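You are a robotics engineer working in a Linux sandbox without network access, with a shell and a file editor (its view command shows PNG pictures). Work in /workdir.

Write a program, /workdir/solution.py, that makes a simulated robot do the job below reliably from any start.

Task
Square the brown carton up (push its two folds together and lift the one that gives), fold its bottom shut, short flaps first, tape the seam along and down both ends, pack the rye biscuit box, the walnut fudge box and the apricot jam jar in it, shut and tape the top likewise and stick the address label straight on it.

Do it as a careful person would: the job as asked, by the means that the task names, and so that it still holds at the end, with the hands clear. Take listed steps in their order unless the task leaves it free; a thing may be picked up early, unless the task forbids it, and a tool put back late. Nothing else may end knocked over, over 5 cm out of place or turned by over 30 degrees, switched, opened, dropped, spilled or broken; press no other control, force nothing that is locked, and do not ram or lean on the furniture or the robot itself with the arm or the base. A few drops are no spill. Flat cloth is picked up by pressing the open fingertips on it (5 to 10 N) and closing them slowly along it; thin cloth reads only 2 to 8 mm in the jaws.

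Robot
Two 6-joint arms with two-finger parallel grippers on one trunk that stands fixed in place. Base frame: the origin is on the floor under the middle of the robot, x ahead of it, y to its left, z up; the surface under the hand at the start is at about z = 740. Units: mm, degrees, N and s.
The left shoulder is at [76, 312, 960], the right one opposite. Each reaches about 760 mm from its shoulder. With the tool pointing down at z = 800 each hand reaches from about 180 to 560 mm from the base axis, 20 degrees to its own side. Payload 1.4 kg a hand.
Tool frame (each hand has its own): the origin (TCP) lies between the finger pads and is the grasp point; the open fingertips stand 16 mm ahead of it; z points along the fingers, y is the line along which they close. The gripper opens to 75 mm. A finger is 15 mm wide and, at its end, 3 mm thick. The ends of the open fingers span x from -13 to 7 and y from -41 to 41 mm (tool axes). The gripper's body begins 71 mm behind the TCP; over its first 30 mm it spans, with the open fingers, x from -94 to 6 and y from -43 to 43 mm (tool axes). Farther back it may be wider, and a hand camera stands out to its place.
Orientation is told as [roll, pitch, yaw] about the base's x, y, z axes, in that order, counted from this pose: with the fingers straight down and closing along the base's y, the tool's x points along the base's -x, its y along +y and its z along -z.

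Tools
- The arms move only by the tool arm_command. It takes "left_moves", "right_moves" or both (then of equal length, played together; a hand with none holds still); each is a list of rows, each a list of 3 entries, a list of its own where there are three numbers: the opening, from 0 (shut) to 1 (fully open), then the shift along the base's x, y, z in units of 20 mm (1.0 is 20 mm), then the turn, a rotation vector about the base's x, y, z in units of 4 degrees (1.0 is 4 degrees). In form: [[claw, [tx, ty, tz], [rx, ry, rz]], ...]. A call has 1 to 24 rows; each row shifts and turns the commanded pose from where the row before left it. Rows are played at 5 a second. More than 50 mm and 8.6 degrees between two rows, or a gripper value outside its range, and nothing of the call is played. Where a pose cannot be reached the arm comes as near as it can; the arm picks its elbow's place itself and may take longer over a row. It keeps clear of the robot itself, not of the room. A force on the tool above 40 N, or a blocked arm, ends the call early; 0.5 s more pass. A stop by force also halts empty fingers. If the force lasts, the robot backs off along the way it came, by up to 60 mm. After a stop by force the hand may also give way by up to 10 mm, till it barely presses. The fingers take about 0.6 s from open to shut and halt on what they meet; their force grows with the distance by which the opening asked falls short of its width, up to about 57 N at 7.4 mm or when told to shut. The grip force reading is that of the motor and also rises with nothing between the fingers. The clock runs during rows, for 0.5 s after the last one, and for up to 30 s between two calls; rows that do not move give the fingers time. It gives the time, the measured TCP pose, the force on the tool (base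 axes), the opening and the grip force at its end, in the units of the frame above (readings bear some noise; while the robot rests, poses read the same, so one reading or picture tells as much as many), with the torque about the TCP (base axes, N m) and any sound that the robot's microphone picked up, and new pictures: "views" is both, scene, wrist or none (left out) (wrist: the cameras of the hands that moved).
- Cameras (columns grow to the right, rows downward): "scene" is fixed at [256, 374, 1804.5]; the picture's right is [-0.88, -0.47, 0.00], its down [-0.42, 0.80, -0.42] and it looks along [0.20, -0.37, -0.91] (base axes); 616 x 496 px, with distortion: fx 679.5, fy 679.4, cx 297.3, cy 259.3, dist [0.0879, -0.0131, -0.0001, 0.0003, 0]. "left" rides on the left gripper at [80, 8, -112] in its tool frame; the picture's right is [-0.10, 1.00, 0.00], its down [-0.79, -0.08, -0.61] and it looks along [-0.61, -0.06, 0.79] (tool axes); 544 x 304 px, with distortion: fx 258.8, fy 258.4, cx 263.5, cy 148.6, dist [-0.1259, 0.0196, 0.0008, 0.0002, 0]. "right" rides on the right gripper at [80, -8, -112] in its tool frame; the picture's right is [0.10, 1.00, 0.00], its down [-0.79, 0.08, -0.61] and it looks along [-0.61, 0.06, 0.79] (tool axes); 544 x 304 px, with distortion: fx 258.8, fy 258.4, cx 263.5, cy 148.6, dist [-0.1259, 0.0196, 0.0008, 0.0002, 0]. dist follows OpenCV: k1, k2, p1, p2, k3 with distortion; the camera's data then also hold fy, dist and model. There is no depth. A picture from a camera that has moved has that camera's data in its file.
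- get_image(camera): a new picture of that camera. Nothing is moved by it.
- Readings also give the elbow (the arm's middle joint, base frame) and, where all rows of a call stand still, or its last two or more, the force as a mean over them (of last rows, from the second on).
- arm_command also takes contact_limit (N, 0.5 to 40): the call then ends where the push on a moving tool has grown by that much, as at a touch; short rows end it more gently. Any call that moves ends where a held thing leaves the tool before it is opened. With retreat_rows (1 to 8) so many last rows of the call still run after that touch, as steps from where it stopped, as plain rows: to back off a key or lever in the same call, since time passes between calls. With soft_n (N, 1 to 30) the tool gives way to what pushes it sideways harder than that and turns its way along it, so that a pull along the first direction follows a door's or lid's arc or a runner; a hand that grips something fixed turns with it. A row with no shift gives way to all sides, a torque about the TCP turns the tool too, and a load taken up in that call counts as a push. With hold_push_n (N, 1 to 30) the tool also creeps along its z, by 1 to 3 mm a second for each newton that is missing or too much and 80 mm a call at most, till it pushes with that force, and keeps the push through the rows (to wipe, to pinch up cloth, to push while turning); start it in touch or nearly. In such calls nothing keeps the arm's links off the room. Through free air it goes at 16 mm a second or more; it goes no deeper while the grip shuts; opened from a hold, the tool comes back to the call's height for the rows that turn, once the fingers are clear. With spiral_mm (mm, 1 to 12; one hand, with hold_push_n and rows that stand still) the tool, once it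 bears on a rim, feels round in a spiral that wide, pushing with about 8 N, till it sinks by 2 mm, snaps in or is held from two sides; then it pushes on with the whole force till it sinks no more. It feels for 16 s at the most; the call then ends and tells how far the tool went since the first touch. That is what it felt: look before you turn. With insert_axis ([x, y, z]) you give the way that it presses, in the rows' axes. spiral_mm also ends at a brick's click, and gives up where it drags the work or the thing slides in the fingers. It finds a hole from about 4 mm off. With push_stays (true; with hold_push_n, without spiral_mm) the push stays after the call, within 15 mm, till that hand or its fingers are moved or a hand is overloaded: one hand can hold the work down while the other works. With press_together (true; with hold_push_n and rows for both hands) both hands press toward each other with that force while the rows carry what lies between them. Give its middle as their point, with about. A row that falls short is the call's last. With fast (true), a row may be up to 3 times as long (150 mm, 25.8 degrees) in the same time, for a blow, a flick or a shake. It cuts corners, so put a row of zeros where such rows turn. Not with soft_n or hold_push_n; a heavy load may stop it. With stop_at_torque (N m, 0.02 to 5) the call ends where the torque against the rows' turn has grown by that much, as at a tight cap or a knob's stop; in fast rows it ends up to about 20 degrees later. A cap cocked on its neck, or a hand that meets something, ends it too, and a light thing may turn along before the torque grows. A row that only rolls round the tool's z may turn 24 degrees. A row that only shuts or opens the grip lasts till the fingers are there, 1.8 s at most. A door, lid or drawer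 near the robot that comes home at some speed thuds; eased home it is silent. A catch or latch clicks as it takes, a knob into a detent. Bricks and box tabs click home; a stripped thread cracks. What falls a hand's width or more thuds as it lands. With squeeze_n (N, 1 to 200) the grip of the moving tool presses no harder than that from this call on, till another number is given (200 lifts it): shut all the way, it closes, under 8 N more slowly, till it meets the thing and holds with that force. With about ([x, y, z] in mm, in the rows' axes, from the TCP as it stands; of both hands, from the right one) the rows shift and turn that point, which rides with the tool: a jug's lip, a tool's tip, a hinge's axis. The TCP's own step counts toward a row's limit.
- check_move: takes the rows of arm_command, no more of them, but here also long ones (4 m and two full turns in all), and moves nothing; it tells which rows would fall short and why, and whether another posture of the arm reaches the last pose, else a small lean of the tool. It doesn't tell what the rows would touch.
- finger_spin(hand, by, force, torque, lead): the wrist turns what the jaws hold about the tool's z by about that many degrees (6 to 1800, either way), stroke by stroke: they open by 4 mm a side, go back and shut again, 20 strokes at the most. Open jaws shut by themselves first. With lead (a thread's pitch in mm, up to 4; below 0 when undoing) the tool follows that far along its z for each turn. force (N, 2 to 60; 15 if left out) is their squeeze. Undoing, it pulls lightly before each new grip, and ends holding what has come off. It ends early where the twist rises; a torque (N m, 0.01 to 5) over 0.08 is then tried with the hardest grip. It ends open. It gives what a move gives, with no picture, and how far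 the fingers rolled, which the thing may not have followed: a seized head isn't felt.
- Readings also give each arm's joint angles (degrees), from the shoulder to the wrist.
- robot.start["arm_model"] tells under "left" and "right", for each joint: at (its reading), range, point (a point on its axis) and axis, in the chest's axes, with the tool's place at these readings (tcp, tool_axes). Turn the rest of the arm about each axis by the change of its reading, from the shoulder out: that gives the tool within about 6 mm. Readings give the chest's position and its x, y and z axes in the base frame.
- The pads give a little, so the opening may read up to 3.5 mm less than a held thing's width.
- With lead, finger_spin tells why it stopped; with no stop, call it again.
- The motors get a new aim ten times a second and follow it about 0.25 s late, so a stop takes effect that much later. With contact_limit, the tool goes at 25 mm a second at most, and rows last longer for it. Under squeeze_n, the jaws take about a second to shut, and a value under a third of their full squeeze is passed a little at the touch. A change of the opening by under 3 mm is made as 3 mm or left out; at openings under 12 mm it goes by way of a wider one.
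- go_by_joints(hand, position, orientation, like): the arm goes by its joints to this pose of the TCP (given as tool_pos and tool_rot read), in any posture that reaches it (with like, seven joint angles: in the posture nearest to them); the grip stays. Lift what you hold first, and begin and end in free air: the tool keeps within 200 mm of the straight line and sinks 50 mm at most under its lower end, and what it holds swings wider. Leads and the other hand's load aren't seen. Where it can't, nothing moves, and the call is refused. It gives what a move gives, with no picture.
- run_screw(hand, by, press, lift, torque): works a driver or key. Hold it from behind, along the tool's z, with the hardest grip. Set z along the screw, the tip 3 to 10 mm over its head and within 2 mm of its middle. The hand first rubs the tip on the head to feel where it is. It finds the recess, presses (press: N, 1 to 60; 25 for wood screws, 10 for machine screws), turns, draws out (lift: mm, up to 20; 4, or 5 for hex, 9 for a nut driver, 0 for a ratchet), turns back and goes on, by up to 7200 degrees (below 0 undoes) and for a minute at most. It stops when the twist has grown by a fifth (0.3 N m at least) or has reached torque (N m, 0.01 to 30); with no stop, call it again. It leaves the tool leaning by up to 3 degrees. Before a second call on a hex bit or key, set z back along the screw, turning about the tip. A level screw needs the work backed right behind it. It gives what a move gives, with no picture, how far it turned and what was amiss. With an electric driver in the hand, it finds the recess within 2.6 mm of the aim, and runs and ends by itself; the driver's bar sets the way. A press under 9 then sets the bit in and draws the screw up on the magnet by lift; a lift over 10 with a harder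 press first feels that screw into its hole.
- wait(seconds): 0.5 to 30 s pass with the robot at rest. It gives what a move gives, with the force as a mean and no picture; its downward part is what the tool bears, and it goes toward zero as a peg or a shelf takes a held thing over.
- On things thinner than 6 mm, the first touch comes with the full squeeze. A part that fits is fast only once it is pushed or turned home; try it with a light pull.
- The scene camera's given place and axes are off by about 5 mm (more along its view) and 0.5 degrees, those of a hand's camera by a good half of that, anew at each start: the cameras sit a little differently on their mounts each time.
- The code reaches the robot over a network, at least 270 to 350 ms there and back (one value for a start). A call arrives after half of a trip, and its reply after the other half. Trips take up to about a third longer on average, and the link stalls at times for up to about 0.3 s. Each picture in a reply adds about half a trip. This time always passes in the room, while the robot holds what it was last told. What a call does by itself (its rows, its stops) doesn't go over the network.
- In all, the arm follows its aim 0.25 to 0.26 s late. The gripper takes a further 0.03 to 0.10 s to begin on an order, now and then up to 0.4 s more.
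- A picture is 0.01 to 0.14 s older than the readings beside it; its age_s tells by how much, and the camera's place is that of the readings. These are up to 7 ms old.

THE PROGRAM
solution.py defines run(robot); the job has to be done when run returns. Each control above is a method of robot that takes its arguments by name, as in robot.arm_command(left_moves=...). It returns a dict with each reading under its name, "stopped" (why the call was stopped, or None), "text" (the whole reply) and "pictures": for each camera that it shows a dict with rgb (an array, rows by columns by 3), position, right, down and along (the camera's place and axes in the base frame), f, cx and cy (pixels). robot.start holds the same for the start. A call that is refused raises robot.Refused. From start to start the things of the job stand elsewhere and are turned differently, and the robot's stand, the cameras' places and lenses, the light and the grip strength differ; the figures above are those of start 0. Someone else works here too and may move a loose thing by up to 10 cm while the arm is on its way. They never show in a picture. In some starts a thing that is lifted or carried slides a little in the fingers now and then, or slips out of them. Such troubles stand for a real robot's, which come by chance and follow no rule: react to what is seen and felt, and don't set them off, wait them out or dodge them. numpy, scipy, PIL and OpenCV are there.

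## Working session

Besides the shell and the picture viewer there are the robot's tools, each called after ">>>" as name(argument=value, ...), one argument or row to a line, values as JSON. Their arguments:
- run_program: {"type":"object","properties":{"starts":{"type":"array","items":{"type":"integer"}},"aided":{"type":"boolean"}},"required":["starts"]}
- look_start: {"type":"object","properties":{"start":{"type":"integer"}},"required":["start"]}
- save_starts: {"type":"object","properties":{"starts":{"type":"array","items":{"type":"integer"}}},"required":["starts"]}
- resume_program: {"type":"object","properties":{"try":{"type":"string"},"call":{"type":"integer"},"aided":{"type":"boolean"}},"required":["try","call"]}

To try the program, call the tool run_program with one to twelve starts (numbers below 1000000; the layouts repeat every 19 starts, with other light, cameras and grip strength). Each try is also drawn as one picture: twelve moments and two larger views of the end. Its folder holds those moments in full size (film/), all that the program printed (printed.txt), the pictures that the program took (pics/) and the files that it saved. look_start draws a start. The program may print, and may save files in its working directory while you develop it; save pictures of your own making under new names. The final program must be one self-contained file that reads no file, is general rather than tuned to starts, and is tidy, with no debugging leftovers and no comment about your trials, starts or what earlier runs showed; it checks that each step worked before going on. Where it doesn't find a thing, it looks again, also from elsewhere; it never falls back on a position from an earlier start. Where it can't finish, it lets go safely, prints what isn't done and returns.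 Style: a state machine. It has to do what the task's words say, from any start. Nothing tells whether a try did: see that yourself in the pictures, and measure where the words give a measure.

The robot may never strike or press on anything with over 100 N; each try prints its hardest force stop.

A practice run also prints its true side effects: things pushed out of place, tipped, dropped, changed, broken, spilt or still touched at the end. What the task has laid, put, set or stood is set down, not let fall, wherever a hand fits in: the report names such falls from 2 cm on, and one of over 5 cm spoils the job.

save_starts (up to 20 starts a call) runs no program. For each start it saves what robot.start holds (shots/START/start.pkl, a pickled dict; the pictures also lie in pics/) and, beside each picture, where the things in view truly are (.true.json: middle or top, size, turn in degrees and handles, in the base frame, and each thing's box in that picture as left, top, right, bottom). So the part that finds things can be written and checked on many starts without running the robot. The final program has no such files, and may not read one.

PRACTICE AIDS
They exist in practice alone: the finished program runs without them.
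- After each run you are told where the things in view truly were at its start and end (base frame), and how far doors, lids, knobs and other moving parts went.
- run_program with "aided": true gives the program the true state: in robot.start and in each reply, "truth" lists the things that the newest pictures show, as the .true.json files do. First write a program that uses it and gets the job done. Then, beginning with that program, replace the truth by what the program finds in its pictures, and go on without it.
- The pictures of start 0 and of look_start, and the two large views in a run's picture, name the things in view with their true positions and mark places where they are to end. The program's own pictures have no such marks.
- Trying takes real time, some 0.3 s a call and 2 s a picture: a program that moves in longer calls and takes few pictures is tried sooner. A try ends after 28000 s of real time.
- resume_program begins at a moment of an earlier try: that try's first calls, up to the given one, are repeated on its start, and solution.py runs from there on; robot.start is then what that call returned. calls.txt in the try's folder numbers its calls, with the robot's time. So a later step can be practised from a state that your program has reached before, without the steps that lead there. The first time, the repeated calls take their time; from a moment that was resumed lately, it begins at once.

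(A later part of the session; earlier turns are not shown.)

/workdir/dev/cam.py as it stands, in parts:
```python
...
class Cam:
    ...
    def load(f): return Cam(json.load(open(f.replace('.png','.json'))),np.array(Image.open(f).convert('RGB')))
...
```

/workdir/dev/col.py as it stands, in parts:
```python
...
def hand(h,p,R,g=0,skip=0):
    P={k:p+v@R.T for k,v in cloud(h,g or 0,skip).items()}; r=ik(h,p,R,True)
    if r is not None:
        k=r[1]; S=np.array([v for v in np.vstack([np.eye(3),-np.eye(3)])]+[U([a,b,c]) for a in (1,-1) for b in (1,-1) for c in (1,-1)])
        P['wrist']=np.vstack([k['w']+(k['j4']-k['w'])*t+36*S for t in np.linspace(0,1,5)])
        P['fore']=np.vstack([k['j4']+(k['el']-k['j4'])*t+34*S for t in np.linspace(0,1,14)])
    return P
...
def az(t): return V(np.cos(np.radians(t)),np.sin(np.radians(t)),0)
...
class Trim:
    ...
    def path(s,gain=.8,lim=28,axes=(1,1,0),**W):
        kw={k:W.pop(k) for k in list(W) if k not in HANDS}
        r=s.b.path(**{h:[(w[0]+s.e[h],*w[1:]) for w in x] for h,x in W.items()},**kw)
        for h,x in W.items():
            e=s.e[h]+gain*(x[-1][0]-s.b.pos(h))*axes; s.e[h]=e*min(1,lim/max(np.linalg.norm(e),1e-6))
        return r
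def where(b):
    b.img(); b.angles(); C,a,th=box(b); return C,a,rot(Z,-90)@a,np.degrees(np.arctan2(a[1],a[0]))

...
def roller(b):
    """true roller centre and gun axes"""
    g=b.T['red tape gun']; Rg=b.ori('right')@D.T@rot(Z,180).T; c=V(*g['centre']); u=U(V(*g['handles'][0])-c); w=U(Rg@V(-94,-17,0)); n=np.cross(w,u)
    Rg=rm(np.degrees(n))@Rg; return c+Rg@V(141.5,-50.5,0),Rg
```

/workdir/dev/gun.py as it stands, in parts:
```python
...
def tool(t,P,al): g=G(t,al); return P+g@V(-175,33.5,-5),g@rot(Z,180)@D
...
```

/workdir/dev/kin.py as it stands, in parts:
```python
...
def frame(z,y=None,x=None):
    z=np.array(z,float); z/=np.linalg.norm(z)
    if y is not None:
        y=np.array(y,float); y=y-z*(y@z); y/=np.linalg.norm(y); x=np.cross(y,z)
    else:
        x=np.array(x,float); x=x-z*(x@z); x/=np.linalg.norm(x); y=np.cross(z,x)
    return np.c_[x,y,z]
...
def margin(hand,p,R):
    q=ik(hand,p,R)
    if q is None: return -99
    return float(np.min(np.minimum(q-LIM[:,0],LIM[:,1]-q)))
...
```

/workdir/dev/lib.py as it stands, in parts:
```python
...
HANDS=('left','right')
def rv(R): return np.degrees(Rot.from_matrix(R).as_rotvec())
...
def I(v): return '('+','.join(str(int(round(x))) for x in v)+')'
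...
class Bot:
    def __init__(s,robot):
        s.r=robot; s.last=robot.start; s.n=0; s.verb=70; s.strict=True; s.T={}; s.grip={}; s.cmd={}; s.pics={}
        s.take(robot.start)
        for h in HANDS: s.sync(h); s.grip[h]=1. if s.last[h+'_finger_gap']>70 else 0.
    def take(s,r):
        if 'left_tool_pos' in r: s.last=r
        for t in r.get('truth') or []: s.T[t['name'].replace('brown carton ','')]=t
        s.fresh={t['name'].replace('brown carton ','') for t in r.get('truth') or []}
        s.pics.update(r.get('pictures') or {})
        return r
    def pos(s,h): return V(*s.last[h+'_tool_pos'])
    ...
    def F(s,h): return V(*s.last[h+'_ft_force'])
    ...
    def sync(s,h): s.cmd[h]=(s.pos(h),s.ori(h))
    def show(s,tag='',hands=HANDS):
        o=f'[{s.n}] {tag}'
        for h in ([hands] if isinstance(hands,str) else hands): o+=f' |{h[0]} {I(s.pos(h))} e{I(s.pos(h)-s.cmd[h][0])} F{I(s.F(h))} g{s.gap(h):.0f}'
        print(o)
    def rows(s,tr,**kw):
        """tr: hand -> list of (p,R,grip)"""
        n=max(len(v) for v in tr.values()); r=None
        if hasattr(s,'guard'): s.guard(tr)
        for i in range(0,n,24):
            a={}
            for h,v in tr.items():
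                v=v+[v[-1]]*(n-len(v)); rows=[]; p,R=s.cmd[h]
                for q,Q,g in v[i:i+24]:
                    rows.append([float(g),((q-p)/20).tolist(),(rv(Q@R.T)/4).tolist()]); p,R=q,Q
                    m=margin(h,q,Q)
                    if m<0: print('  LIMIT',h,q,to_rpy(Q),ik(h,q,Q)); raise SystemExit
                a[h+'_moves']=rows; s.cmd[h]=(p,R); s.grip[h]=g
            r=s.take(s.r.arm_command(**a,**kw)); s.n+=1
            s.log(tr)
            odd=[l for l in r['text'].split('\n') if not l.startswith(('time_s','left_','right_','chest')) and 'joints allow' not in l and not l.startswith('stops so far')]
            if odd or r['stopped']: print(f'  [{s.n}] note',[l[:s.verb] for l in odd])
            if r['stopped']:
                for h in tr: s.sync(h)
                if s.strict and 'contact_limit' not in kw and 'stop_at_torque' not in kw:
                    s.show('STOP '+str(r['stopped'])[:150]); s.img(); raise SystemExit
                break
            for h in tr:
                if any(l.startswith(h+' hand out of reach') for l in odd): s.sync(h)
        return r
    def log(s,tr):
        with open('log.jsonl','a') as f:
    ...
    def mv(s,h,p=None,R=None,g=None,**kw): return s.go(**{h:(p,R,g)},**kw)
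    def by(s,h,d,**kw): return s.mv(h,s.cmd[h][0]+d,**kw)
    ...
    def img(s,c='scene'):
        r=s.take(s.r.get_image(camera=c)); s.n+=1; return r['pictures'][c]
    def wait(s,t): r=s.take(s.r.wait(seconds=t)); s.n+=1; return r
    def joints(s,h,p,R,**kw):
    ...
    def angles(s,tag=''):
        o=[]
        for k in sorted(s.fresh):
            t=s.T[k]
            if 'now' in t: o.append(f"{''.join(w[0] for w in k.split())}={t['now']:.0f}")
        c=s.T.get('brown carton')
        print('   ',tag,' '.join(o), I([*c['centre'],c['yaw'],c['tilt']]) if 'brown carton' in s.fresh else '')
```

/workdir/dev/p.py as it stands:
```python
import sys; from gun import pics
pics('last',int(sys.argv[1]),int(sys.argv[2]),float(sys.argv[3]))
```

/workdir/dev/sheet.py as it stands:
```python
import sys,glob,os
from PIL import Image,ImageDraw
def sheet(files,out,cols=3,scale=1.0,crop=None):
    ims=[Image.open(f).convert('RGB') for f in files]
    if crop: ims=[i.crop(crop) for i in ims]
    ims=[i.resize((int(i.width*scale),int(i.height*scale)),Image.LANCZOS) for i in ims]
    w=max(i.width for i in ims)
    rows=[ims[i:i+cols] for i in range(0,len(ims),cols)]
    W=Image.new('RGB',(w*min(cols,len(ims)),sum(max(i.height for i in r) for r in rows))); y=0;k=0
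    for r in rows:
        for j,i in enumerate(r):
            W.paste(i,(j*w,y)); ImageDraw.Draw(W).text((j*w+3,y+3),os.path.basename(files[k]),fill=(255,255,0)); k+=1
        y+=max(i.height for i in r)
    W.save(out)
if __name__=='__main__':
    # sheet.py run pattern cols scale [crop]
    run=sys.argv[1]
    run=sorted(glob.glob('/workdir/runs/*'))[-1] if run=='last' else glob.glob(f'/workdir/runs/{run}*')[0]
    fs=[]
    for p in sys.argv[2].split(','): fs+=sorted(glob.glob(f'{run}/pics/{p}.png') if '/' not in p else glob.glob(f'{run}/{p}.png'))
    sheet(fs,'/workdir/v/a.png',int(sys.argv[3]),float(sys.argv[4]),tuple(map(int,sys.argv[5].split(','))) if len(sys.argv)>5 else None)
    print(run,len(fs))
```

View /workdir/v/a.png

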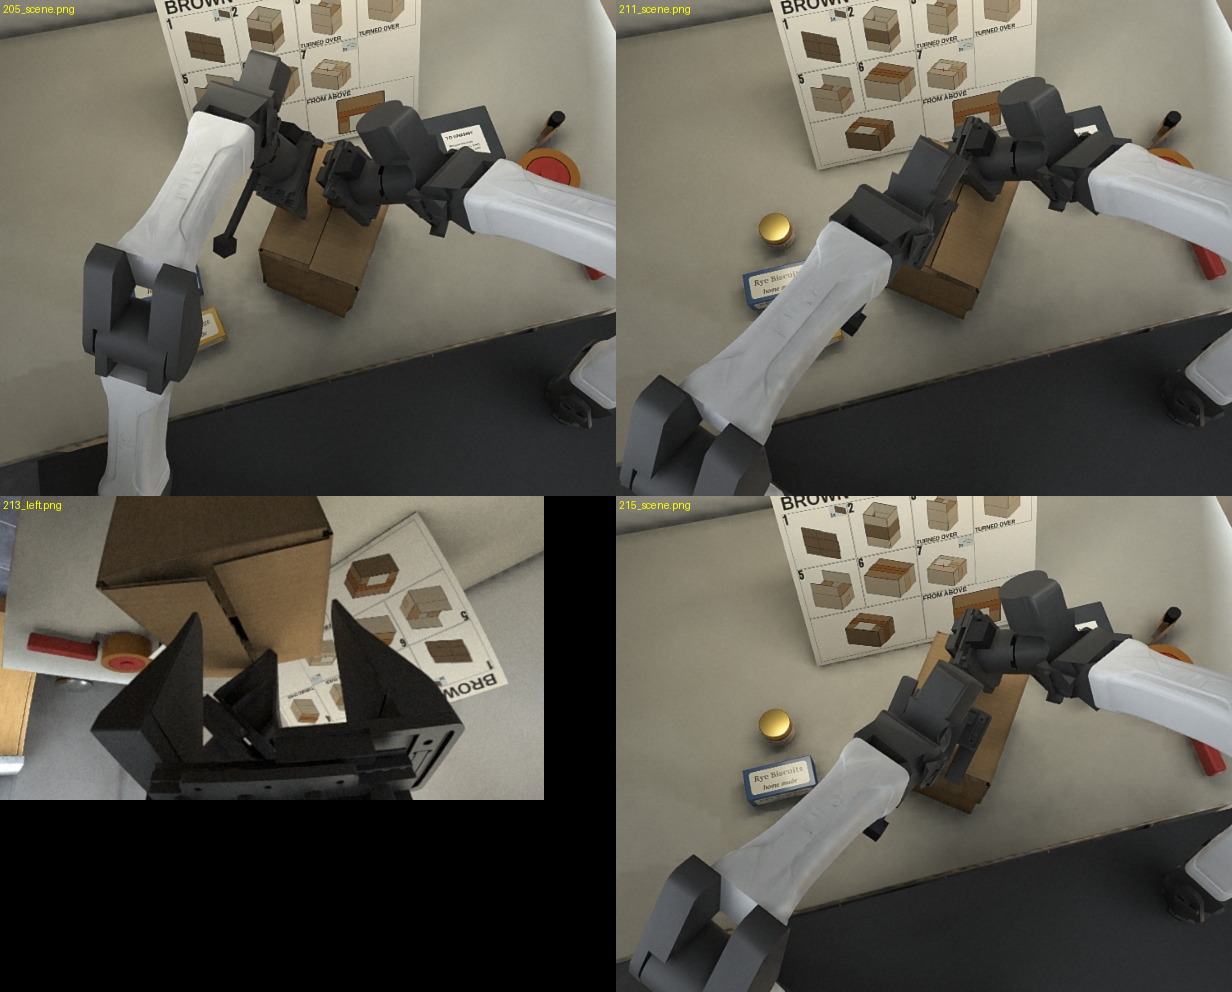

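```bash
cd /workdir; mkdir -p st; python3 - <<'E'
s=open('dev/lib.py').read()
s=s.replace("""        for h in HANDS: s.sync(h); s.grip[h]=1. if s.last[h+'_finger_gap']>70 else 0.
""","""        for h in HANDS: s.sync(h); s.grip[h]=1. if s.last[h+'_finger_gap']>70 else 0.
        s.S={}
        try: s.cmd,s.grip,s.S,T=pickle.load(open(s.key(),'rb')); s.T={**T,**s.T}; print('state restored')
        except Exception: pass
    def key(s): return '/workdir/st/%.1f_%s_%s.pkl'%(s.last['time_s'],I(s.pos('left')),I(s.pos('right')))
    def keep(s): pickle.dump((s.cmd,s.grip,s.S,s.T),open(s.key(),'wb'))
""")
s=s.replace("""                    s.show('STOP '+str(r['stopped'])[:150]); s.img(); raise SystemExit
                break
""","""                    s.keep(); s.show('STOP '+str(r['stopped'])[:150]); s.img(); raise SystemExit
                s.keep(); break
""")
s=s.replace("""                if any(l.startswith(h+' hand out of reach') for l in odd): s.sync(h)
""","""                if any(l.startswith(h+' hand out of reach') for l in odd): s.sync(h)
            s.keep()
""")
s=s.replace("s.n+=1; return r\n    def joints","s.n+=1; s.keep(); return r\n    def joints")
open('dev/lib.py','w').write(s)
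E
tail -12 runs/056_start7/calls.txt | cut -c1-200; sed -n '183,186p' runs/056_start7/calls.txt | cut -c1-200; cat runs/056_start7/printed.txt | tail
cat > solution.py <<'E'
import sys; sys.path.insert(0,'/workdir/dev')
from col import *
def run(robot):
    b=Bot(robot); b.verb=200; b.grip['right']=0; b.grip['left']=1
    C,a,d,T=where(b); C[2]=922; M=np.c_[a,d,Z]
    for k in range(3):
        b.img(); o,Rg=roller(b); print((o-C)@M,rv(Rg@G(a,0).T)@M); p,R=b.cmd['right']; dR=G(a,0)@Rg.T
        b.mv('right',C-a*140-Z*45+dR@(p-o),dR@R,v=15)
    def st(tag):
        b.img(); print(b.n,tag,I((roller(b)[0]-C)@M),I(rv(roller(b)[1]@G(a,0).T)@M),'F',I(b.F('right')@M),I(b.F('left')@M),[k for k in b.fresh if 'tape' in k and 'gun' not in k]); b.angles()
    st('')
    for k in (20,15,15,15): b.by('right',a*k,v=5); st('in')
    for k in (20,20,15): b.by('right',Z*k,v=5); st('up')
    b.by('right',-a*70+Z*10,v=8); st('off')
E
```

```text
173 274.5 s arm_command
174 276.2 s arm_command
175 279.1 s arm_command
176 280.6 s arm_command
177 281.0 s get_image
178 286.9 s arm_command
179 289.4 s arm_command
180 291.1 s arm_command
181 294.4 s arm_command
182 300.1 s arm_command
183 300.4 s get_image
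184 300.9 s get_image
183 300.4 s get_image
184 300.9 s get_image
  [3] hands 17 apart in row 0/4
  [4] hands 21 apart in row 0/3
  [5] hands 22 apart in row 1/2
  [6] hands 16 apart in row 0/6
[8]  |l (358,-7,945) e(29,-13,18) F(0,5,15) g74 |r (432,-75,940) e(7,5,6) F(0,0,5) g0
     bbf=90 btf=-7 bw=88 fbf=78 lbf=90 ltf=1 lw=92 rbf=90 (326,-119,865,-40,89)
     bbf=90 btf=-5 bw=88 fbf=78 lbf=90 ltf=1 lw=92 rbf=90 (326,-119,865,-40,89)
[26]  |l (359,-8,945) e(30,-14,18) F(2,3,13) g75 |r (511,-176,1106) e(-5,-3,-22) F(5,-1,-3) g22
     bbf=90 bw=88 fbf=78 lbf=90 ltf=1 lw=92 rbf=90 rw=92 (326,-120,865,-40,89)
(array([372.4, -59.8, 918. ]), array([-0.8,  0.6, -0. ]), array([0.6, 0.8, 0. ]), np.float64(140.0)) {'name': 'red tape gun', 'centre': [518.0, -193.0, 1064.0], 'size': [307.0, 125.0, 58.0], 'yaw': -180.0, 'tilt': 85, 'foot_top_z': [904.0, 1224.0], 'handles': [[516.0, -182.0, 1158.0]]} [39.6, -84.1, 10.0] [ 50. -90.   0.]
```

>>> resume_program(
  try="056_start7",
  call=184,
  aided=true,
)

```text
start 7: the program ran to its end; ended at 325 s after 24 calls; force stops 0; side effects: parcel back bottom is still touched; parcel gun is still touched; parcel front bottom is still touched; picture: runs/058_start7/film.png
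truly, at the start (base frame, mm): brown carton middle [359.0, 25.0, 742.0], turned -90.0 degrees; rye biscuit box middle [400.0, 240.0, 760.0], turned -90.0 degrees; brown carton inside top [312.0, 25.0, 818.0], turned -90.0 degrees; walnut fudge box middle [305.0, 212.0, 758.0], turned -80.0 degrees; apricot jam jar middle [495.0, 230.0, 765.0], turned -90.0 degrees; address label middle [485.0, -320.0, 815.0], turned -90.0 degrees; brown carton back wall middle [359.0, -125.0, 751.0], turned to 178.0 degrees (shut 90.0, open 0.0); brown carton back bottom flap middle [268.0, -125.0, 751.0], turned to 0.0 degrees (shut 90.0, open 0.0); brown carton back top flap middle [451.0, -125.0, 751.0], turned to 0.0 degrees (shut 90.0, open 0.0); brown carton front bottom flap middle [268.0, 25.0, 742.0], turned to 0.0 degrees (shut 90.0, open 0.0); brown carton left wall middle [359.0, 50.0, 748.0], turned to 2.0 degrees (shut 90.0, open 0.0); brown carton left bottom flap middle [272.0, 50.0, 748.0], turned to 0.0 degrees (shut 90.0, open 0.0); brown carton left top flap middle [447.0, 50.0, 748.0], turned to 0.0 degrees (shut 90.0, open 0.0); brown carton front top flap middle [451.0, 25.0, 742.0], turned to 0.0 degrees (shut 90.0, open 0.0); label feeder middle [515.0, -320.0, 777.0], turned -90.0 degrees; red tape gun middle [386.0, -455.0, 769.0], turned 0.0 degrees
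truly, at the end (base frame, mm): brown carton middle [322.0, -121.0, 865.0], turned -41.0 degrees; rye biscuit box middle [400.0, 240.0, 760.0], turned -90.0 degrees; brown carton inside top [372.0, -64.0, 914.0], turned -41.0 degrees; walnut fudge box middle [304.0, 214.0, 758.0], turned -80.0 degrees; apricot jam jar middle [495.0, 230.0, 765.0], turned -90.0 degrees; address label middle [485.0, -320.0, 815.0], turned -90.0 degrees; brown carton back bottom flap middle [393.0, -31.0, 921.0], turned to 90.3 degrees (shut 90.0, open 0.0); brown carton left bottom flap middle [323.0, -19.0, 916.0], turned to 90.0 degrees (shut 90.0, open 0.0); red tape gun middle [525.0, -183.0, 1085.0], turned 19.0 degrees; brown carton back wall middle [419.0, -1.0, 869.0], turned to 87.6 degrees (shut 90.0, open 0.0); brown carton front bottom flap middle [346.0, -94.0, 927.0], turned to 77.4 degrees (shut 90.0, open 0.0); brown carton left wall middle [294.0, 6.0, 867.0], turned to 92.4 degrees (shut 90.0, open 0.0); brown carton right bottom flap middle [416.0, -105.0, 916.0], turned to 90.0 degrees (shut 90.0, open 0.0); brown carton right wall middle [447.0, -128.0, 867.0], turned to 92.4 degrees (shut 90.0, open 0.0); brown carton back top flap middle [422.0, 2.0, 778.0], turned to -3.0 degrees (shut 90.0, open 0.0); brown carton left top flap middle [297.0, 7.0, 779.0], turned to 2.3 degrees (shut 90.0, open 0.0)
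truly, parts that move: brown carton back wall turns from 90 (shut) to 0 (open) degrees: 178 at the start, 87.6 to 178 on the way, 87.6 at the end; brown carton back bottom flap turns from 90 (shut) to 0 (open) degrees: 0 at the start, 0 to 90.3 on the way, 90.3 at the end; brown carton back top flap turns from 90 (shut) to 0 (open) degrees: 0 at the start, -8.5 to 0 on the way, -3 at the end; brown carton front bottom flap turns from 90 (shut) to 0 (open) degrees: 0 at the start, 0 to 89.3 on the way, 77.4 at the end; brown carton left wall turns from 90 (shut) to 0 (open) degrees: 2 at the start, 2 to 92.4 on the way, 92.4 at the end; brown carton left bottom flap turns from 90 (shut) to 0 (open) degrees: 0 at the start, 0 to 90 on the way, 90 at the end; brown carton left top flap turns from 90 (shut) to 0 (open) degrees: 0 at the start, 0 to 2.3 on the way, 2.3 at the end; brown carton front top flap turns from 90 (shut) to 0 (open) degrees: 0 at the start, 0 to 0 on the way, 0 at the end
     bbf=90 btf=-5 bw=88 fbf=78 lbf=90 ltf=1 lw=92 rbf=90 rw=92 (326,-120,865,-40,89)
[-134.3  -18.6    4.9] [ 4.3  5.1 -0.2]
[-138.8   -2.9  -45.5] [ 0.1 -0.   0.6]
[-138.    -1.9  -45.2] [0.5 0.3 0.1]
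8  (-142,2,-45) (0,0,0) F (-1,0,-5) (1,3,13) []
     bbf=90 btf=-5 bw=88 fbf=78 lbf=90 ltf=1 lw=92 rbf=90 rw=92 (326,-120,865,-40,89)
10 in (-123,3,-45) (0,-1,0) F (-2,1,-4) (1,3,13) []
     bbf=90 btf=-5 bw=88 fbf=78 lbf=90 ltf=1 lw=92 rbf=90 rw=92 (326,-120,865,-40,89)
12 in (-116,2,-45) (0,-2,-1) F (-3,3,-4) (1,2,13) []
     bbf=90 btf=-5 bw=88 fbf=78 lbf=90 ltf=1 lw=92 rbf=90 rw=92 (326,-120,865,-40,89)
14 in (-118,4,-43) (0,-5,-2) F (-6,3,-4) (2,3,14) []
     bbf=90 btf=-5 bw=88 fbf=78 lbf=90 ltf=1 lw=92 rbf=90 rw=92 (326,-120,865,-40,89)
  [15] note ['heard: rip']
16 in (-118,3,-42) (-1,-8,-3) F (-7,1,-4) (2,3,14) []
     bbf=90 btf=-5 bw=88 fbf=78 lbf=90 ltf=1 lw=92 rbf=90 rw=92 (326,-120,865,-40,89)
  [17] note ['heard: rip']
18 up (-117,5,-20) (-1,-8,-3) F (-5,0,-6) (3,3,13) []
     bbf=90 btf=-5 bw=88 fbf=78 lbf=90 ltf=1 lw=92 rbf=90 rw=92 (326,-120,865,-40,89)
20 up (-117,7,0) (-1,-8,-3) F (-4,-1,-5) (0,3,13) []
     bbf=90 btf=-5 bw=88 fbf=78 lbf=90 ltf=1 lw=92 rbf=90 rw=92 (326,-120,865,-40,89)
22 up (-111,0,5) (0,-7,-3) F (-4,1,-10) (1,2,14) []
     bbf=90 btf=-3 bw=88 fbf=77 lbf=90 ltf=2 lw=92 rbf=90 (322,-121,865,-41,89)
24 off (-147,7,21) (-1,-1,0) F (3,-2,-5) (0,3,12) []
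     bbf=90 btf=-3 bw=88 fbf=77 lbf=90 ltf=2 lw=92 rbf=90 rw=92 (322,-121,865,-41,89)
```

```bash
cd /workdir; ls runs/058_start7/pics runs/058_start7/film
```

```text
runs/058_start7/film:
00_247s.png
01_276s.png
02_294s.png
03_301s.png
04_304s.png
05_305s.png
06_309s.png
07_311s.png
08_315s.png
09_319s.png
10_321s.png
11_325s.png

runs/058_start7/pics:
235_scene.json
235_scene.png
236_scene.json
236_scene.png
237_scene.json
237_scene.png
239_scene.json
239_scene.png
241_scene.json
241_scene.png
243_scene.json
243_scene.png
245_scene.json
245_scene.png
247_scene.json
247_scene.png
249_scene.json
249_scene.png
251_scene.json
251_scene.png
253_scene.json
253_scene.png
255_scene.json
255_scene.png
257_scene.json
257_scene.png
259_scene.json
259_scene.png
```

View /workdir/runs/058_start7/film.png

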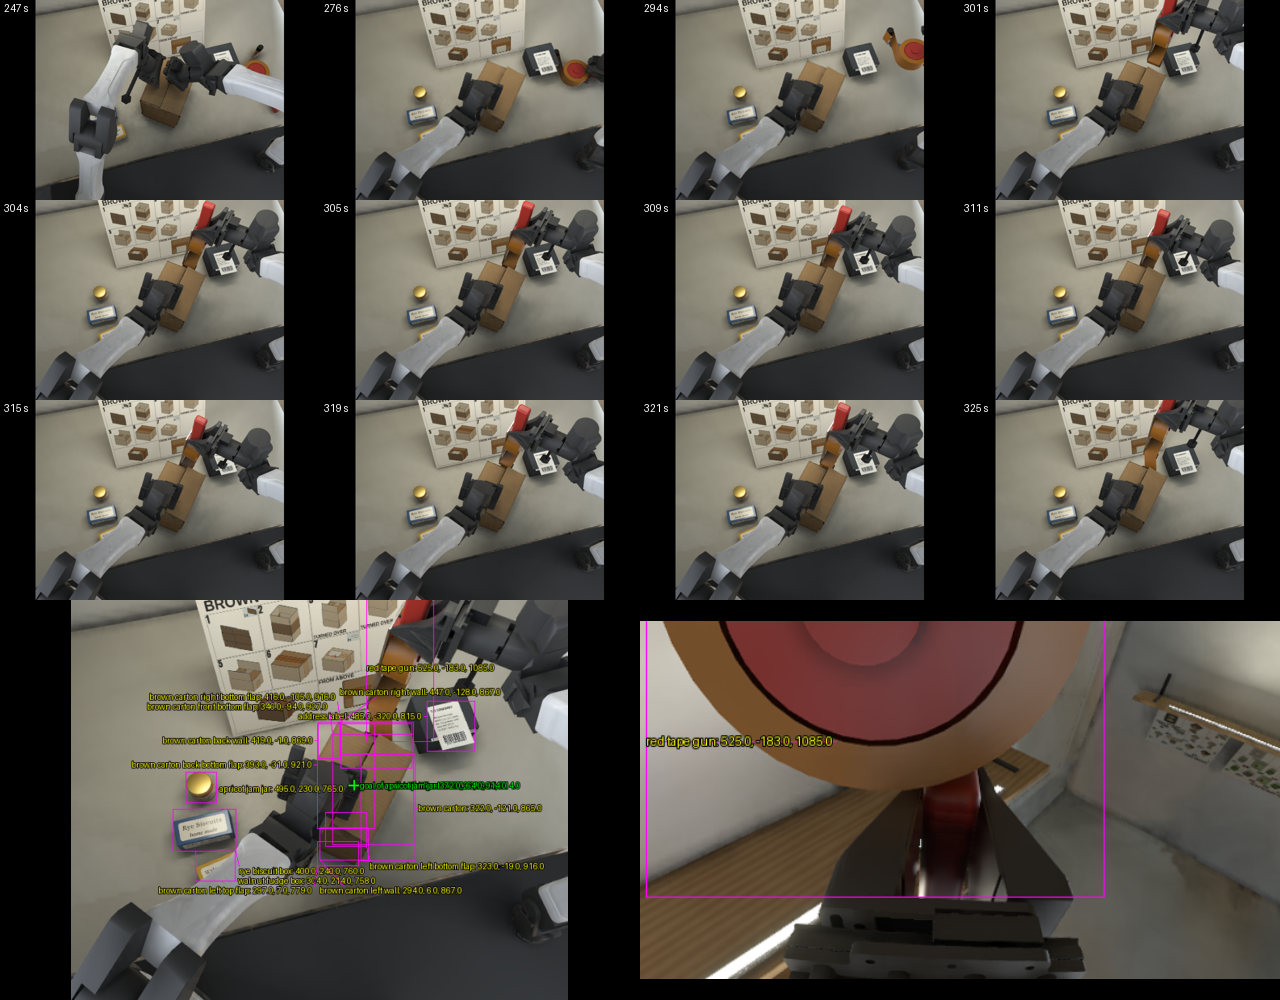

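```bash
cd /workdir; python3 dev/sheet.py 058 '247*,251*,257*,259*' 2 2.2 250,20,520,260
```

```text
/workdir/runs/058_start7 4
```

View /workdir/v/a.png

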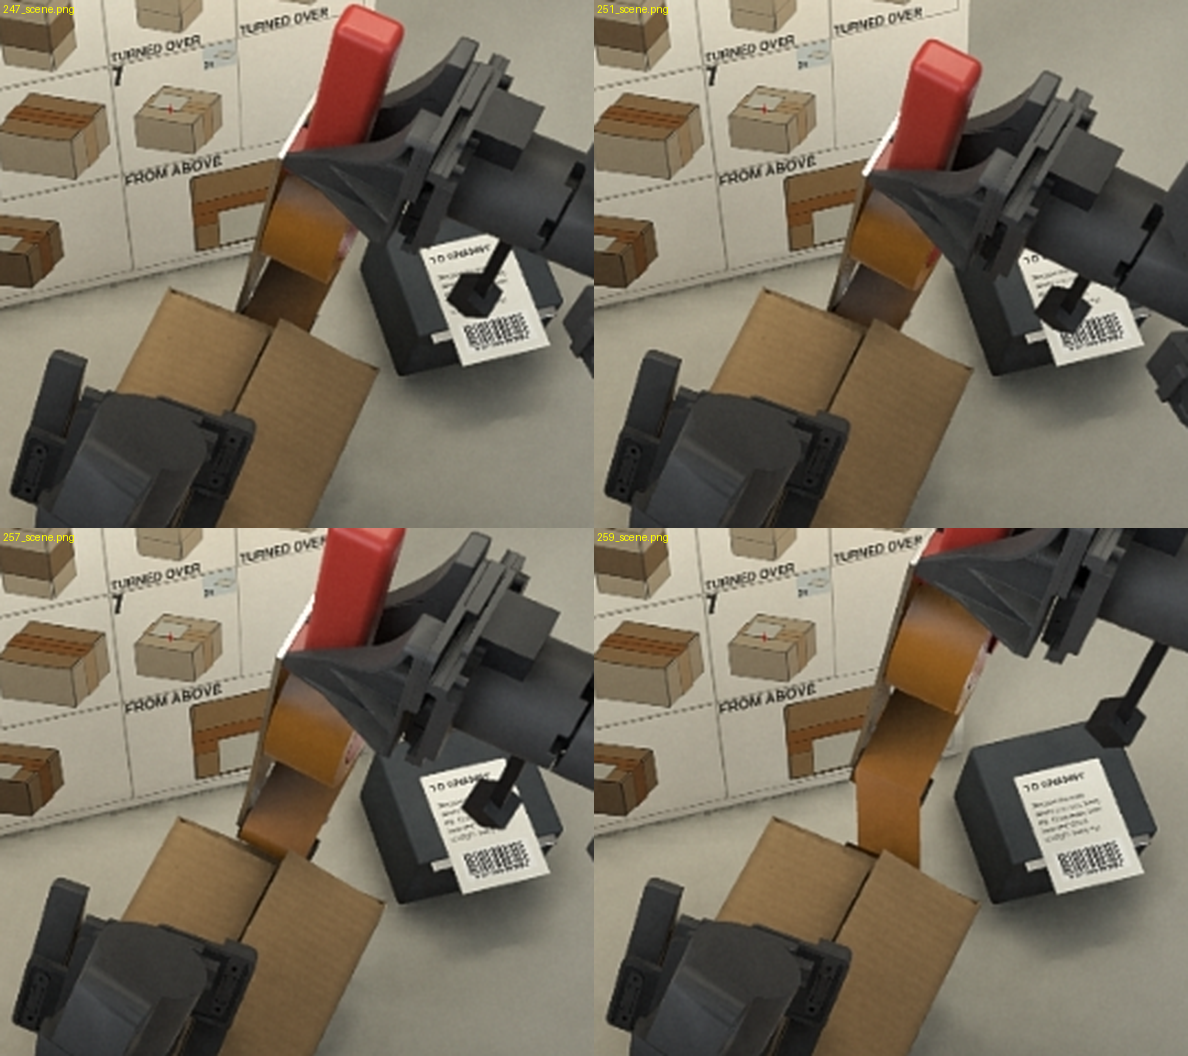

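```bash
cd /workdir; cat >> dev/col.py <<'E'
def strained(h,p,R,loads):
    q=ik(h,p,R); J=fk(h,q)[2]
    F=sum(f for f,_ in loads); T=sum(np.cross(at-p,f) for f,at in loads)
    return fk(h,q+np.degrees((J[:3].T@F+J[3:].T@T)/1000/KP))[:2]
class Gun:
    def __init__(s,b,C,a):
        s.b=b; s.C=C; s.a=a; s.d=rot(Z,-90)@a; s.M=np.c_[a,s.d,Z]; s.e=b.S.get('ge',np.zeros(3)); s.dR=b.S.get('gR',np.eye(3))
    def pose(s,x,z,al,fa=0,fz=0,o=0):
        P=s.C+s.a*x+Z*z+s.d*o; g=G(s.a,al); p,R=tool(s.a,P,al)
        p,R=strained('right',p,R,[(s.a*fa+Z*fz,P),(4.5*Z,P+g@V(-120,45,0))])
        return P+s.e+s.dR@(p-P),s.dR@R,0
    def st(s,tag=''):
        b=s.b; b.img(); o,Rg=roller(b); al=np.degrees(np.arctan2(-Rg[:,0]@s.a,-Rg[2,0]))
        print(b.n,tag,I((o-s.C)@s.M),'al %.0f'%al,I(rv(Rg@G(s.a,al).T)@s.M),'F',I(b.F('right')@s.M),I(b.F('left')@s.M),end=' '); b.angles(); return o,Rg
    def learn(s,x,z,al,n=2):
        for k in range(n):
            s.b.go(right=s.pose(x,z,al),v=15); o,Rg=s.st('learn')
            s.e=s.e+s.C+s.a*x+Z*z-o; s.dR=G(s.a,al)@Rg.T@s.dR; s.b.S.update(ge=s.e,gR=s.dR)
    def run(s,W,**kw):
        for w in W: s.b.go(right=s.pose(*w),**{'v':7,'w':3,**kw}); s.st(str(w))
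E
cat > solution.py <<'E'
import sys; sys.path.insert(0,'/workdir/dev')
from col import *
def run(robot):
    b=Bot(robot); b.verb=200; b.grip['right']=0; b.grip['left']=1
    C,a,d,T=where(b); C[2]=922; g=Gun(b,C,a); b.S.update(C=C,a=a)
    g.learn(-135,-50,0); print(g.e,rv(g.dR))
    g.run([(-116,-50,0,0,0),(-116,-50,0,7,0),(-116,-25,0,6,2),(-116,0,0,5,2),(-112,25,0,2,1),(-95,28,0,2,0),(-85,15,0,2,-6),(-50,14,0,2,-8),(-15,14,0,2,-8)])
    b.img('left')
E
python3 - <<'E'
import sys; sys.path.insert(0,'/workdir/dev')
from col import *
C=V(372,-60,922); a=az(140); d=rot(Z,-90)@a
for s,o in((20,55),(-20,55),(50,55)):
  for ln in (20,35):
    for pt in (-20,0,20):
      z=U(-Z-d*np.tan(np.radians(ln))-a*np.tan(np.radians(pt)))
      for cam in (a,d,-a):
        R=frame(z,x=cam); t=tip(C+a*s+d*o+Z*2,R,0); m=margin('left',*t[:2])
        if m>8:
          L=hand('left',*t); w=99
          for x,zz,al in ((0,14,0),(50,14,20),(100,14,60),(116,-20,70),(116,-50,70),(116,-50,30)):
            P=C+a*x+Z*zz; g=G(a,al); gp=np.array([P+g@V(u,v,k) for u in range(-294,13,10) for v in ((22,45) if u<-160 else (0,30,60,90,113) if u<-50 else (-12,10,40)) for k in (-29,0,29)])
            w=min(w,cKDTree(np.vstack(list(L.values()))).query(np.vstack([gp]+list(hand('right',*tool(a,P,al),.3).values())))[0].min())
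          print(s,o,ln,pt,I([cam@a,cam@d]),'m%.0f'%m,'w%.0f'%w)
E
```

```text
20 55 20 20 (1,0) m33 w13
20 55 20 20 (0,1) m28 w2
20 55 35 20 (1,0) m29 w26
20 55 35 20 (0,1) m21 w1
-20 55 20 20 (1,0) m26 w11
-20 55 20 20 (0,1) m28 w1
-20 55 35 20 (1,0) m21 w23
-20 55 35 20 (0,1) m21 w2
50 55 20 0 (0,1) m10 w2
50 55 20 20 (1,0) m36 w12
50 55 20 20 (0,1) m28 w1
50 55 35 20 (1,0) m32 w23
50 55 35 20 (0,1) m20 w3
```

>>> resume_program(
  try="058_start7",
  call=191,
  aided=true,
)

```text
start 7: the program ran to its end; ended at 332 s after 24 calls; force stops 0; side effects: parcel back bottom is still touched; parcel front bottom is still touched; parcel gun is still touched; picture: runs/059_start7/film.png
truly, at the start (base frame, mm): brown carton middle [359.0, 25.0, 742.0], turned -90.0 degrees; rye biscuit box middle [400.0, 240.0, 760.0], turned -90.0 degrees; brown carton inside top [312.0, 25.0, 818.0], turned -90.0 degrees; walnut fudge box middle [305.0, 212.0, 758.0], turned -80.0 degrees; apricot jam jar middle [495.0, 230.0, 765.0], turned -90.0 degrees; address label middle [485.0, -320.0, 815.0], turned -90.0 degrees; brown carton back wall middle [359.0, -125.0, 751.0], turned to 178.0 degrees (shut 90.0, open 0.0); brown carton back bottom flap middle [268.0, -125.0, 751.0], turned to 0.0 degrees (shut 90.0, open 0.0); brown carton back top flap middle [451.0, -125.0, 751.0], turned to 0.0 degrees (shut 90.0, open 0.0); brown carton front bottom flap middle [268.0, 25.0, 742.0], turned to 0.0 degrees (shut 90.0, open 0.0); brown carton left wall middle [359.0, 50.0, 748.0], turned to 2.0 degrees (shut 90.0, open 0.0); brown carton left bottom flap middle [272.0, 50.0, 748.0], turned to 0.0 degrees (shut 90.0, open 0.0); brown carton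 left top flap middle [447.0, 50.0, 748.0], turned to 0.0 degrees (shut 90.0, open 0.0); brown carton front top flap middle [451.0, 25.0, 742.0], turned to 0.0 degrees (shut 90.0, open 0.0); label feeder middle [515.0, -320.0, 777.0], turned -90.0 degrees; red tape gun middle [386.0, -455.0, 769.0], turned 0.0 degrees
truly, at the end (base frame, mm): brown carton middle [324.0, -120.0, 865.0], turned -41.0 degrees; rye biscuit box middle [400.0, 240.0, 760.0], turned -90.0 degrees; walnut fudge box middle [304.0, 214.0, 758.0], turned -80.0 degrees; apricot jam jar middle [495.0, 230.0, 765.0], turned -90.0 degrees; address label middle [485.0, -320.0, 815.0], turned -90.0 degrees; brown carton back bottom flap middle [393.0, -29.0, 921.0], turned to 90.3 degrees (shut 90.0, open 0.0); brown carton left bottom flap middle [323.0, -18.0, 916.0], turned to 90.0 degrees (shut 90.0, open 0.0); red tape gun middle [416.0, -100.0, 1074.0], turned 140.0 degrees; brown carton back wall middle [419.0, 1.0, 869.0], turned to 87.6 degrees (shut 90.0, open 0.0); brown carton front bottom flap middle [348.0, -92.0, 919.0], turned to 89.6 degrees (shut 90.0, open 0.0); brown carton left wall middle [294.0, 6.0, 867.0], turned to 92.4 degrees (shut 90.0, open 0.0); brown carton right bottom flap middle [418.0, -103.0, 916.0], turned to 90.0 degrees (shut 90.0, open 0.0); brown carton right wall middle [449.0, -126.0, 867.0], turned to 92.4 degrees (shut 90.0, open 0.0); brown carton left top flap middle [296.0, 7.0, 779.0], turned to 1.4 degrees (shut 90.0, open 0.0); parcel leaflet middle [705.0, -70.0, 873.0], turned -90.0 degrees; label feeder middle [515.0, -320.0, 777.0], turned -90.0 degrees
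truly, parts that move: brown carton back wall turns from 90 (shut) to 0 (open) degrees: 178 at the start, 87.6 to 178 on the way, 87.6 at the end; brown carton back bottom flap turns from 90 (shut) to 0 (open) degrees: 0 at the start, 0 to 90.3 on the way, 90.3 at the end; brown carton back top flap turns from 90 (shut) to 0 (open) degrees: 0 at the start, 0 to 0 on the way, 0 at the end; brown carton front bottom flap turns from 90 (shut) to 0 (open) degrees: 0 at the start, 0 to 89.6 on the way, 89.6 at the end; brown carton left wall turns from 90 (shut) to 0 (open) degrees: 2 at the start, 2 to 92.4 on the way, 92.4 at the end; brown carton left bottom flap turns from 90 (shut) to 0 (open) degrees: 0 at the start, 0 to 90 on the way, 90 at the end; brown carton left top flap turns from 90 (shut) to 0 (open) degrees: 0 at the start, 0 to 1.7 on the way, 1.4 at the end; brown carton front top flap turns from 90 (shut) to 0 (open) degrees: 0 at the start, 0 to 0 on the way, 0 at the end
state restored
     bbf=90 bw=88 fbf=78 lbf=90 ltf=1 lw=92 rbf=90 rw=92 (326,-120,865,-40,89)
3 learn (-144,11,-42) al 2 (-3,0,0) F (1,-1,-3) (1,3,13)      bbf=90 bw=88 fbf=78 lbf=90 ltf=1 lw=92 rbf=90 rw=92 (326,-120,865,-40,89)
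5 learn (-136,-4,-53) al -0 (1,0,0) F (0,0,-6) (1,2,14)      bbf=90 bw=88 fbf=78 lbf=90 ltf=1 lw=92 rbf=90 rw=92 (326,-120,865,-40,89)
[-12.2   1.2  -4.5] [-0.4  3.  -0.5]
7 (-116, -50, 0, 0, 0) (-117,0,-49) al 0 (0,0,0) F (-2,0,-3) (1,3,14)      bbf=90 bw=88 fbf=78 lbf=90 ltf=1 lw=92 rbf=90 rw=92 (326,-120,865,-40,89)
  [8] note ['heard: rip']
9 (-116, -50, 0, 7, 0) (-117,1,-49) al 1 (0,0,1) F (-6,0,-6) (2,2,14)      bbf=90 bw=88 fbf=78 lbf=90 ltf=1 lw=92 rbf=90 rw=92 (326,-120,865,-40,89)
  [10] note ['heard: rip']
11 (-116, -25, 0, 6, 2) (-117,5,-19) al 1 (-1,0,1) F (-5,0,-7) (1,2,14)      bbf=90 bw=88 fbf=78 lbf=90 ltf=1 lw=92 rbf=90 rw=92 (326,-120,865,-40,89)
13 (-116, 0, 0, 5, 2) (-110,2,4) al -1 (-1,0,1) F (-2,-1,-7) (1,2,14)      bbf=90 bw=88 fbf=78 lbf=90 ltf=1 lw=92 rbf=90 rw=92 (325,-120,865,-40,89)
15 (-112, 25, 0, 2, 1) (-102,0,27) al -2 (0,0,1) F (-1,0,-6) (0,2,12)      bbf=90 bw=88 fbf=78 lbf=90 ltf=2 lw=92 rbf=90 rw=92 (324,-120,865,-41,89)
17 (-95, 28, 0, 2, 0) (-82,1,29) al -2 (0,0,1) F (-2,2,-3) (0,2,12)      bbf=90 bw=88 fbf=78 lbf=90 ltf=2 lw=92 rbf=90 rw=92 (324,-120,865,-41,89)
  [18] note ['heard: rip']
19 (-85, 15, 0, 2, -6) (-70,-4,12) al -3 (1,0,1) F (-2,1,2) (0,0,11)      bbf=90 bw=88 fbf=90 lbf=90 ltf=1 lw=92 rbf=90 rw=92 (324,-120,865,-41,89)
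  [20] note ['heard: rip']
21 (-50, 14, 0, 2, -8) (-40,-5,12) al -1 (1,0,1) F (-3,3,3) (1,0,12)      bbf=90 bw=88 fbf=90 lbf=90 ltf=1 lw=92 rbf=90 rw=92 (324,-120,865,-41,89)
  [22] note ['heard: rip']
23 (-15, 14, 0, 2, -8) (-6,-5,12) al -1 (1,0,1) F (-3,2,3) (0,1,12)      bbf=90 bw=88 fbf=90 lbf=90 ltf=1 lw=92 rbf=90 rw=92 (324,-120,865,-41,89)
```

```bash
cd /workdir; cat > solution.py <<'E'
import sys; sys.path.insert(0,'/workdir/dev')
from col import *
def run(robot):
    b=Bot(robot); b.verb=200
    C,a=b.S['C'],b.S['a']; g=Gun(b,C,a); d=g.d
    b.by('left',Z*45+a*10-d*0,v=10); b.by('left',a*30+Z*10+d*20); g.st('left off'); b.img('left')
    R=frame(U(-Z-d*.7-a*.36),x=a); t=lambda z:tip(C+a*20+d*57+Z*z,R,0)
    b.path(left=[(b.pos('left')+d*50,R,0),t(40)]); b.show(); e=t(40)[0]-b.pos('left'); print(e)
    b.go(left=t(8),v=8); b.show()
    p,Rr=strained('left',t(3)[0],R,[(-14*Z,C+a*20+d*57)]); b.go(left=(p,Rr,0),v=5,w=2); b.show(); g.st('hold2'); b.img('left')
    g.run([(20,14,15,1,-7),(55,14,35,1,-7),(85,14,55,1,-6),(104,14,65,0,-3),(120,6,70,0,0),(118,-12,70,-3,0),(116,-30,70,-5,0),(116,-52,70,-5,0)])
    b.img('left')
    g.run([(116,-52,55,-4,0),(117,-52,45,-3,0),(118,-52,35,-3,0),(120,-52,25,-3,0)])
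E
tail -2 runs/059_start7/calls.txt
```

```text
214 331.0 s get_image
215 331.6 s get_image
```

>>> resume_program(
  try="059_start7",
  call=213,
  aided=true,
)

```text
start 7: the program ran to its end; ended at 378 s after 34 calls; force stops 0; side effects: parcel back is still touched; parcel back bottom is still touched; parcel gun is still touched; picture: runs/060_start7/film.png
truly, at the start (base frame, mm): brown carton middle [359.0, 25.0, 742.0], turned -90.0 degrees; rye biscuit box middle [400.0, 240.0, 760.0], turned -90.0 degrees; brown carton inside top [312.0, 25.0, 818.0], turned -90.0 degrees; walnut fudge box middle [305.0, 212.0, 758.0], turned -80.0 degrees; apricot jam jar middle [495.0, 230.0, 765.0], turned -90.0 degrees; address label middle [485.0, -320.0, 815.0], turned -90.0 degrees; brown carton back wall middle [359.0, -125.0, 751.0], turned to 178.0 degrees (shut 90.0, open 0.0); brown carton back bottom flap middle [268.0, -125.0, 751.0], turned to 0.0 degrees (shut 90.0, open 0.0); brown carton back top flap middle [451.0, -125.0, 751.0], turned to 0.0 degrees (shut 90.0, open 0.0); brown carton front bottom flap middle [268.0, 25.0, 742.0], turned to 0.0 degrees (shut 90.0, open 0.0); brown carton left wall middle [359.0, 50.0, 748.0], turned to 2.0 degrees (shut 90.0, open 0.0); brown carton left bottom flap middle [272.0, 50.0, 748.0], turned to 0.0 degrees (shut 90.0, open 0.0); brown carton left top flap middle [447.0, 50.0, 748.0], turned to 0.0 degrees (shut 90.0, open 0.0); brown carton front top flap middle [451.0, 25.0, 742.0], turned to 0.0 degrees (shut 90.0, open 0.0); label feeder middle [515.0, -320.0, 777.0], turned -90.0 degrees; red tape gun middle [386.0, -455.0, 769.0], turned 0.0 degrees
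truly, at the end (base frame, mm): brown carton middle [310.0, -143.0, 865.0], turned -39.0 degrees; rye biscuit box middle [400.0, 240.0, 760.0], turned -90.0 degrees; brown carton inside top [358.0, -83.0, 912.0], turned -39.0 degrees; walnut fudge box middle [304.0, 214.0, 758.0], turned -80.0 degrees; address label middle [485.0, -320.0, 815.0], turned -90.0 degrees; red tape gun middle [291.0, 13.0, 1074.0], turned -29.0 degrees; brown carton back bottom flap middle [377.0, -49.0, 918.0], turned to 90.3 degrees (shut 90.0, open 0.0); brown carton left bottom flap middle [307.0, -40.0, 914.0], turned to 89.9 degrees (shut 90.0, open 0.0); brown carton back wall middle [401.0, -19.0, 865.0], turned to 87.6 degrees (shut 90.0, open 0.0); brown carton left wall middle [276.0, -17.0, 865.0], turned to 92.4 degrees (shut 90.0, open 0.0); brown carton front bottom flap middle [334.0, -113.0, 919.0], turned to 89.3 degrees (shut 90.0, open 0.0); brown carton right bottom flap middle [404.0, -122.0, 914.0], turned to 89.9 degrees (shut 90.0, open 0.0); brown carton back top flap middle [409.0, -9.0, 776.0], turned to -20.1 degrees (shut 90.0, open 0.0); brown carton left top flap middle [277.0, -18.0, 777.0], turned to 1.9 degrees (shut 90.0, open 0.0); brown carton right wall middle [435.0, -145.0, 865.0], turned to 92.4 degrees (shut 90.0, open 0.0); parcel leaflet middle [705.0, -70.0, 873.0], turned -90.0 degrees
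truly, parts that move: brown carton back wall turns from 90 (shut) to 0 (open) degrees: 178 at the start, 87.6 to 178 on the way, 87.6 at the end; brown carton back bottom flap turns from 90 (shut) to 0 (open) degrees: 0 at the start, 0 to 90.3 on the way, 90.3 at the end; brown carton back top flap turns from 90 (shut) to 0 (open) degrees: 0 at the start, -20.1 to 0 on the way, -20.1 at the end; brown carton front bottom flap turns from 90 (shut) to 0 (open) degrees: 0 at the start, 0 to 89.7 on the way, 89.3 at the end; brown carton left wall turns from 90 (shut) to 0 (open) degrees: 2 at the start, 2 to 92.4 on the way, 92.4 at the end; brown carton left bottom flap turns from 90 (shut) to 0 (open) degrees: 0 at the start, 0 to 90 on the way, 89.9 at the end; brown carton left top flap turns from 90 (shut) to 0 (open) degrees: 0 at the start, 0 to 1.9 on the way, 1.9 at the end; brown carton front top flap turns from 90 (shut) to 0 (open) degrees: 0 at the start, 0 to 0 on the way, 0 at the end
stored
3 left off (-4,-3,13) al -2 (0,0,1) F (-1,2,4) (-3,-1,1)      bbf=90 bw=88 fbf=90 lbf=90 ltf=1 lw=92 rbf=90 rw=92 (327,-117,866,-41,89)
  [5] note ['heard: rip']
[5]  |l (370,33,939) e(-26,26,-36) F(-4,3,-1) g0 |r (405,-82,1114) e(3,1,24) F(1,-1,2) g22
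[ 25.6 -26.3  35.9]
[6]  |l (358,19,930) e(-38,13,-13) F(2,4,18) g0 |r (404,-82,1111) e(2,1,22) F(2,0,3) g22
[7]  |l (356,20,922) e(-45,-1,6) F(9,5,34) g0 |r (404,-82,1111) e(2,1,21) F(1,0,2) g22
8 hold2 (-2,-7,9) al -2 (1,0,1) F (-1,0,2) (-4,9,34)      bbf=90 btf=-20 bw=88 fbf=90 lbf=90 ltf=1 lw=92 rbf=90 (311,-143,865,-39,90)
11 (20, 14, 15, 1, -7) (23,-6,9) al 15 (1,0,1) F (-1,2,2) (-3,8,34)      bbf=90 btf=-20 bw=88 fbf=90 lbf=90 ltf=2 lw=92 (311,-143,865,-39,90)
13 (55, 14, 35, 1, -7) (54,-9,10) al 36 (3,0,1) F (-1,-1,-1) (-3,9,34)      bbf=90 btf=-20 bw=88 fbf=90 lbf=90 ltf=2 lw=92 rbf=90 rw=92 (310,-143,865,-39,90)
15 (85, 14, 55, 1, -6) (88,-7,11) al 55 (3,0,2) F (-3,-3,-2) (-1,8,35)      bbf=90 btf=-20 bw=88 fbf=90 lbf=90 ltf=2 lw=92 rbf=90 rw=92 (310,-143,865,-39,90)
  [16] note ['heard: snap']
17 (104, 14, 65, 0, -3) (106,-4,15) al 65 (3,0,2) F (-2,-2,-4) (-2,9,35)      bbf=90 btf=-20 bw=88 fbf=90 lbf=90 ltf=2 lw=92 rbf=90 rw=92 (310,-143,865,-39,90)
19 (120, 6, 70, 0, 0) (114,7,17) al 72 (2,0,5) F (-2,-1,-4) (-2,8,34)      bbf=90 btf=-20 bw=88 fbf=90 lbf=90 ltf=2 lw=92 rbf=90 rw=92 (310,-143,865,-39,90)
21 (118, -12, 70, -3, 0) (103,1,9) al 75 (2,0,3) F (1,-1,-1) (-2,8,34)      bbf=90 btf=-20 bw=88 fbf=90 lbf=90 ltf=2 lw=92 rbf=90 rw=92 (310,-143,865,-39,90)
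23 (116, -30, 70, -5, 0) (89,-4,12) al 80 (2,0,2) F (1,-1,2) (-2,8,35)      bbf=90 btf=-20 bw=88 fbf=90 lbf=90 ltf=2 lw=92 rbf=90 rw=92 (310,-143,865,-39,90)
25 (116, -52, 70, -5, 0) (83,-2,11) al 85 (2,0,2) F (2,1,6) (-2,8,34)      bbf=90 btf=-20 bw=88 fbf=89 lbf=90 ltf=2 lw=92 rbf=90 rw=92 (310,-143,865,-39,90)
28 (116, -52, 55, -4, 0) (69,0,10) al 71 (0,0,1) F (2,2,3) (-2,8,35)      bbf=90 btf=-20 bw=88 fbf=89 lbf=90 ltf=2 lw=92 rbf=90 rw=92 (310,-143,865,-39,90)
30 (117, -52, 45, -3, 0) (63,3,10) al 61 (-3,0,0) F (2,1,8) (-2,7,34)      bbf=90 btf=-20 bw=88 fbf=89 lbf=90 ltf=2 lw=92 rbf=90 rw=92 (310,-143,865,-39,90)
32 (118, -52, 35, -3, 0) (58,12,11) al 51 (-6,0,0) F (1,-1,10) (-1,9,34)      bbf=90 btf=-20 bw=88 fbf=89 lbf=90 ltf=2 lw=92 rbf=90 rw=92 (310,-143,865,-39,90)
34 (120, -52, 25, -3, 0) (61,25,11) al 39 (-9,0,-1) F (-1,-3,8) (-2,9,34)      bbf=90 btf=-20 bw=88 fbf=89 lbf=90 ltf=2 lw=92 rbf=90 rw=92 (310,-143,865,-39,90)
```

```bash
cd /workdir; python3 dev/p.py 9 3 0.8
```

```text
(no output)
```

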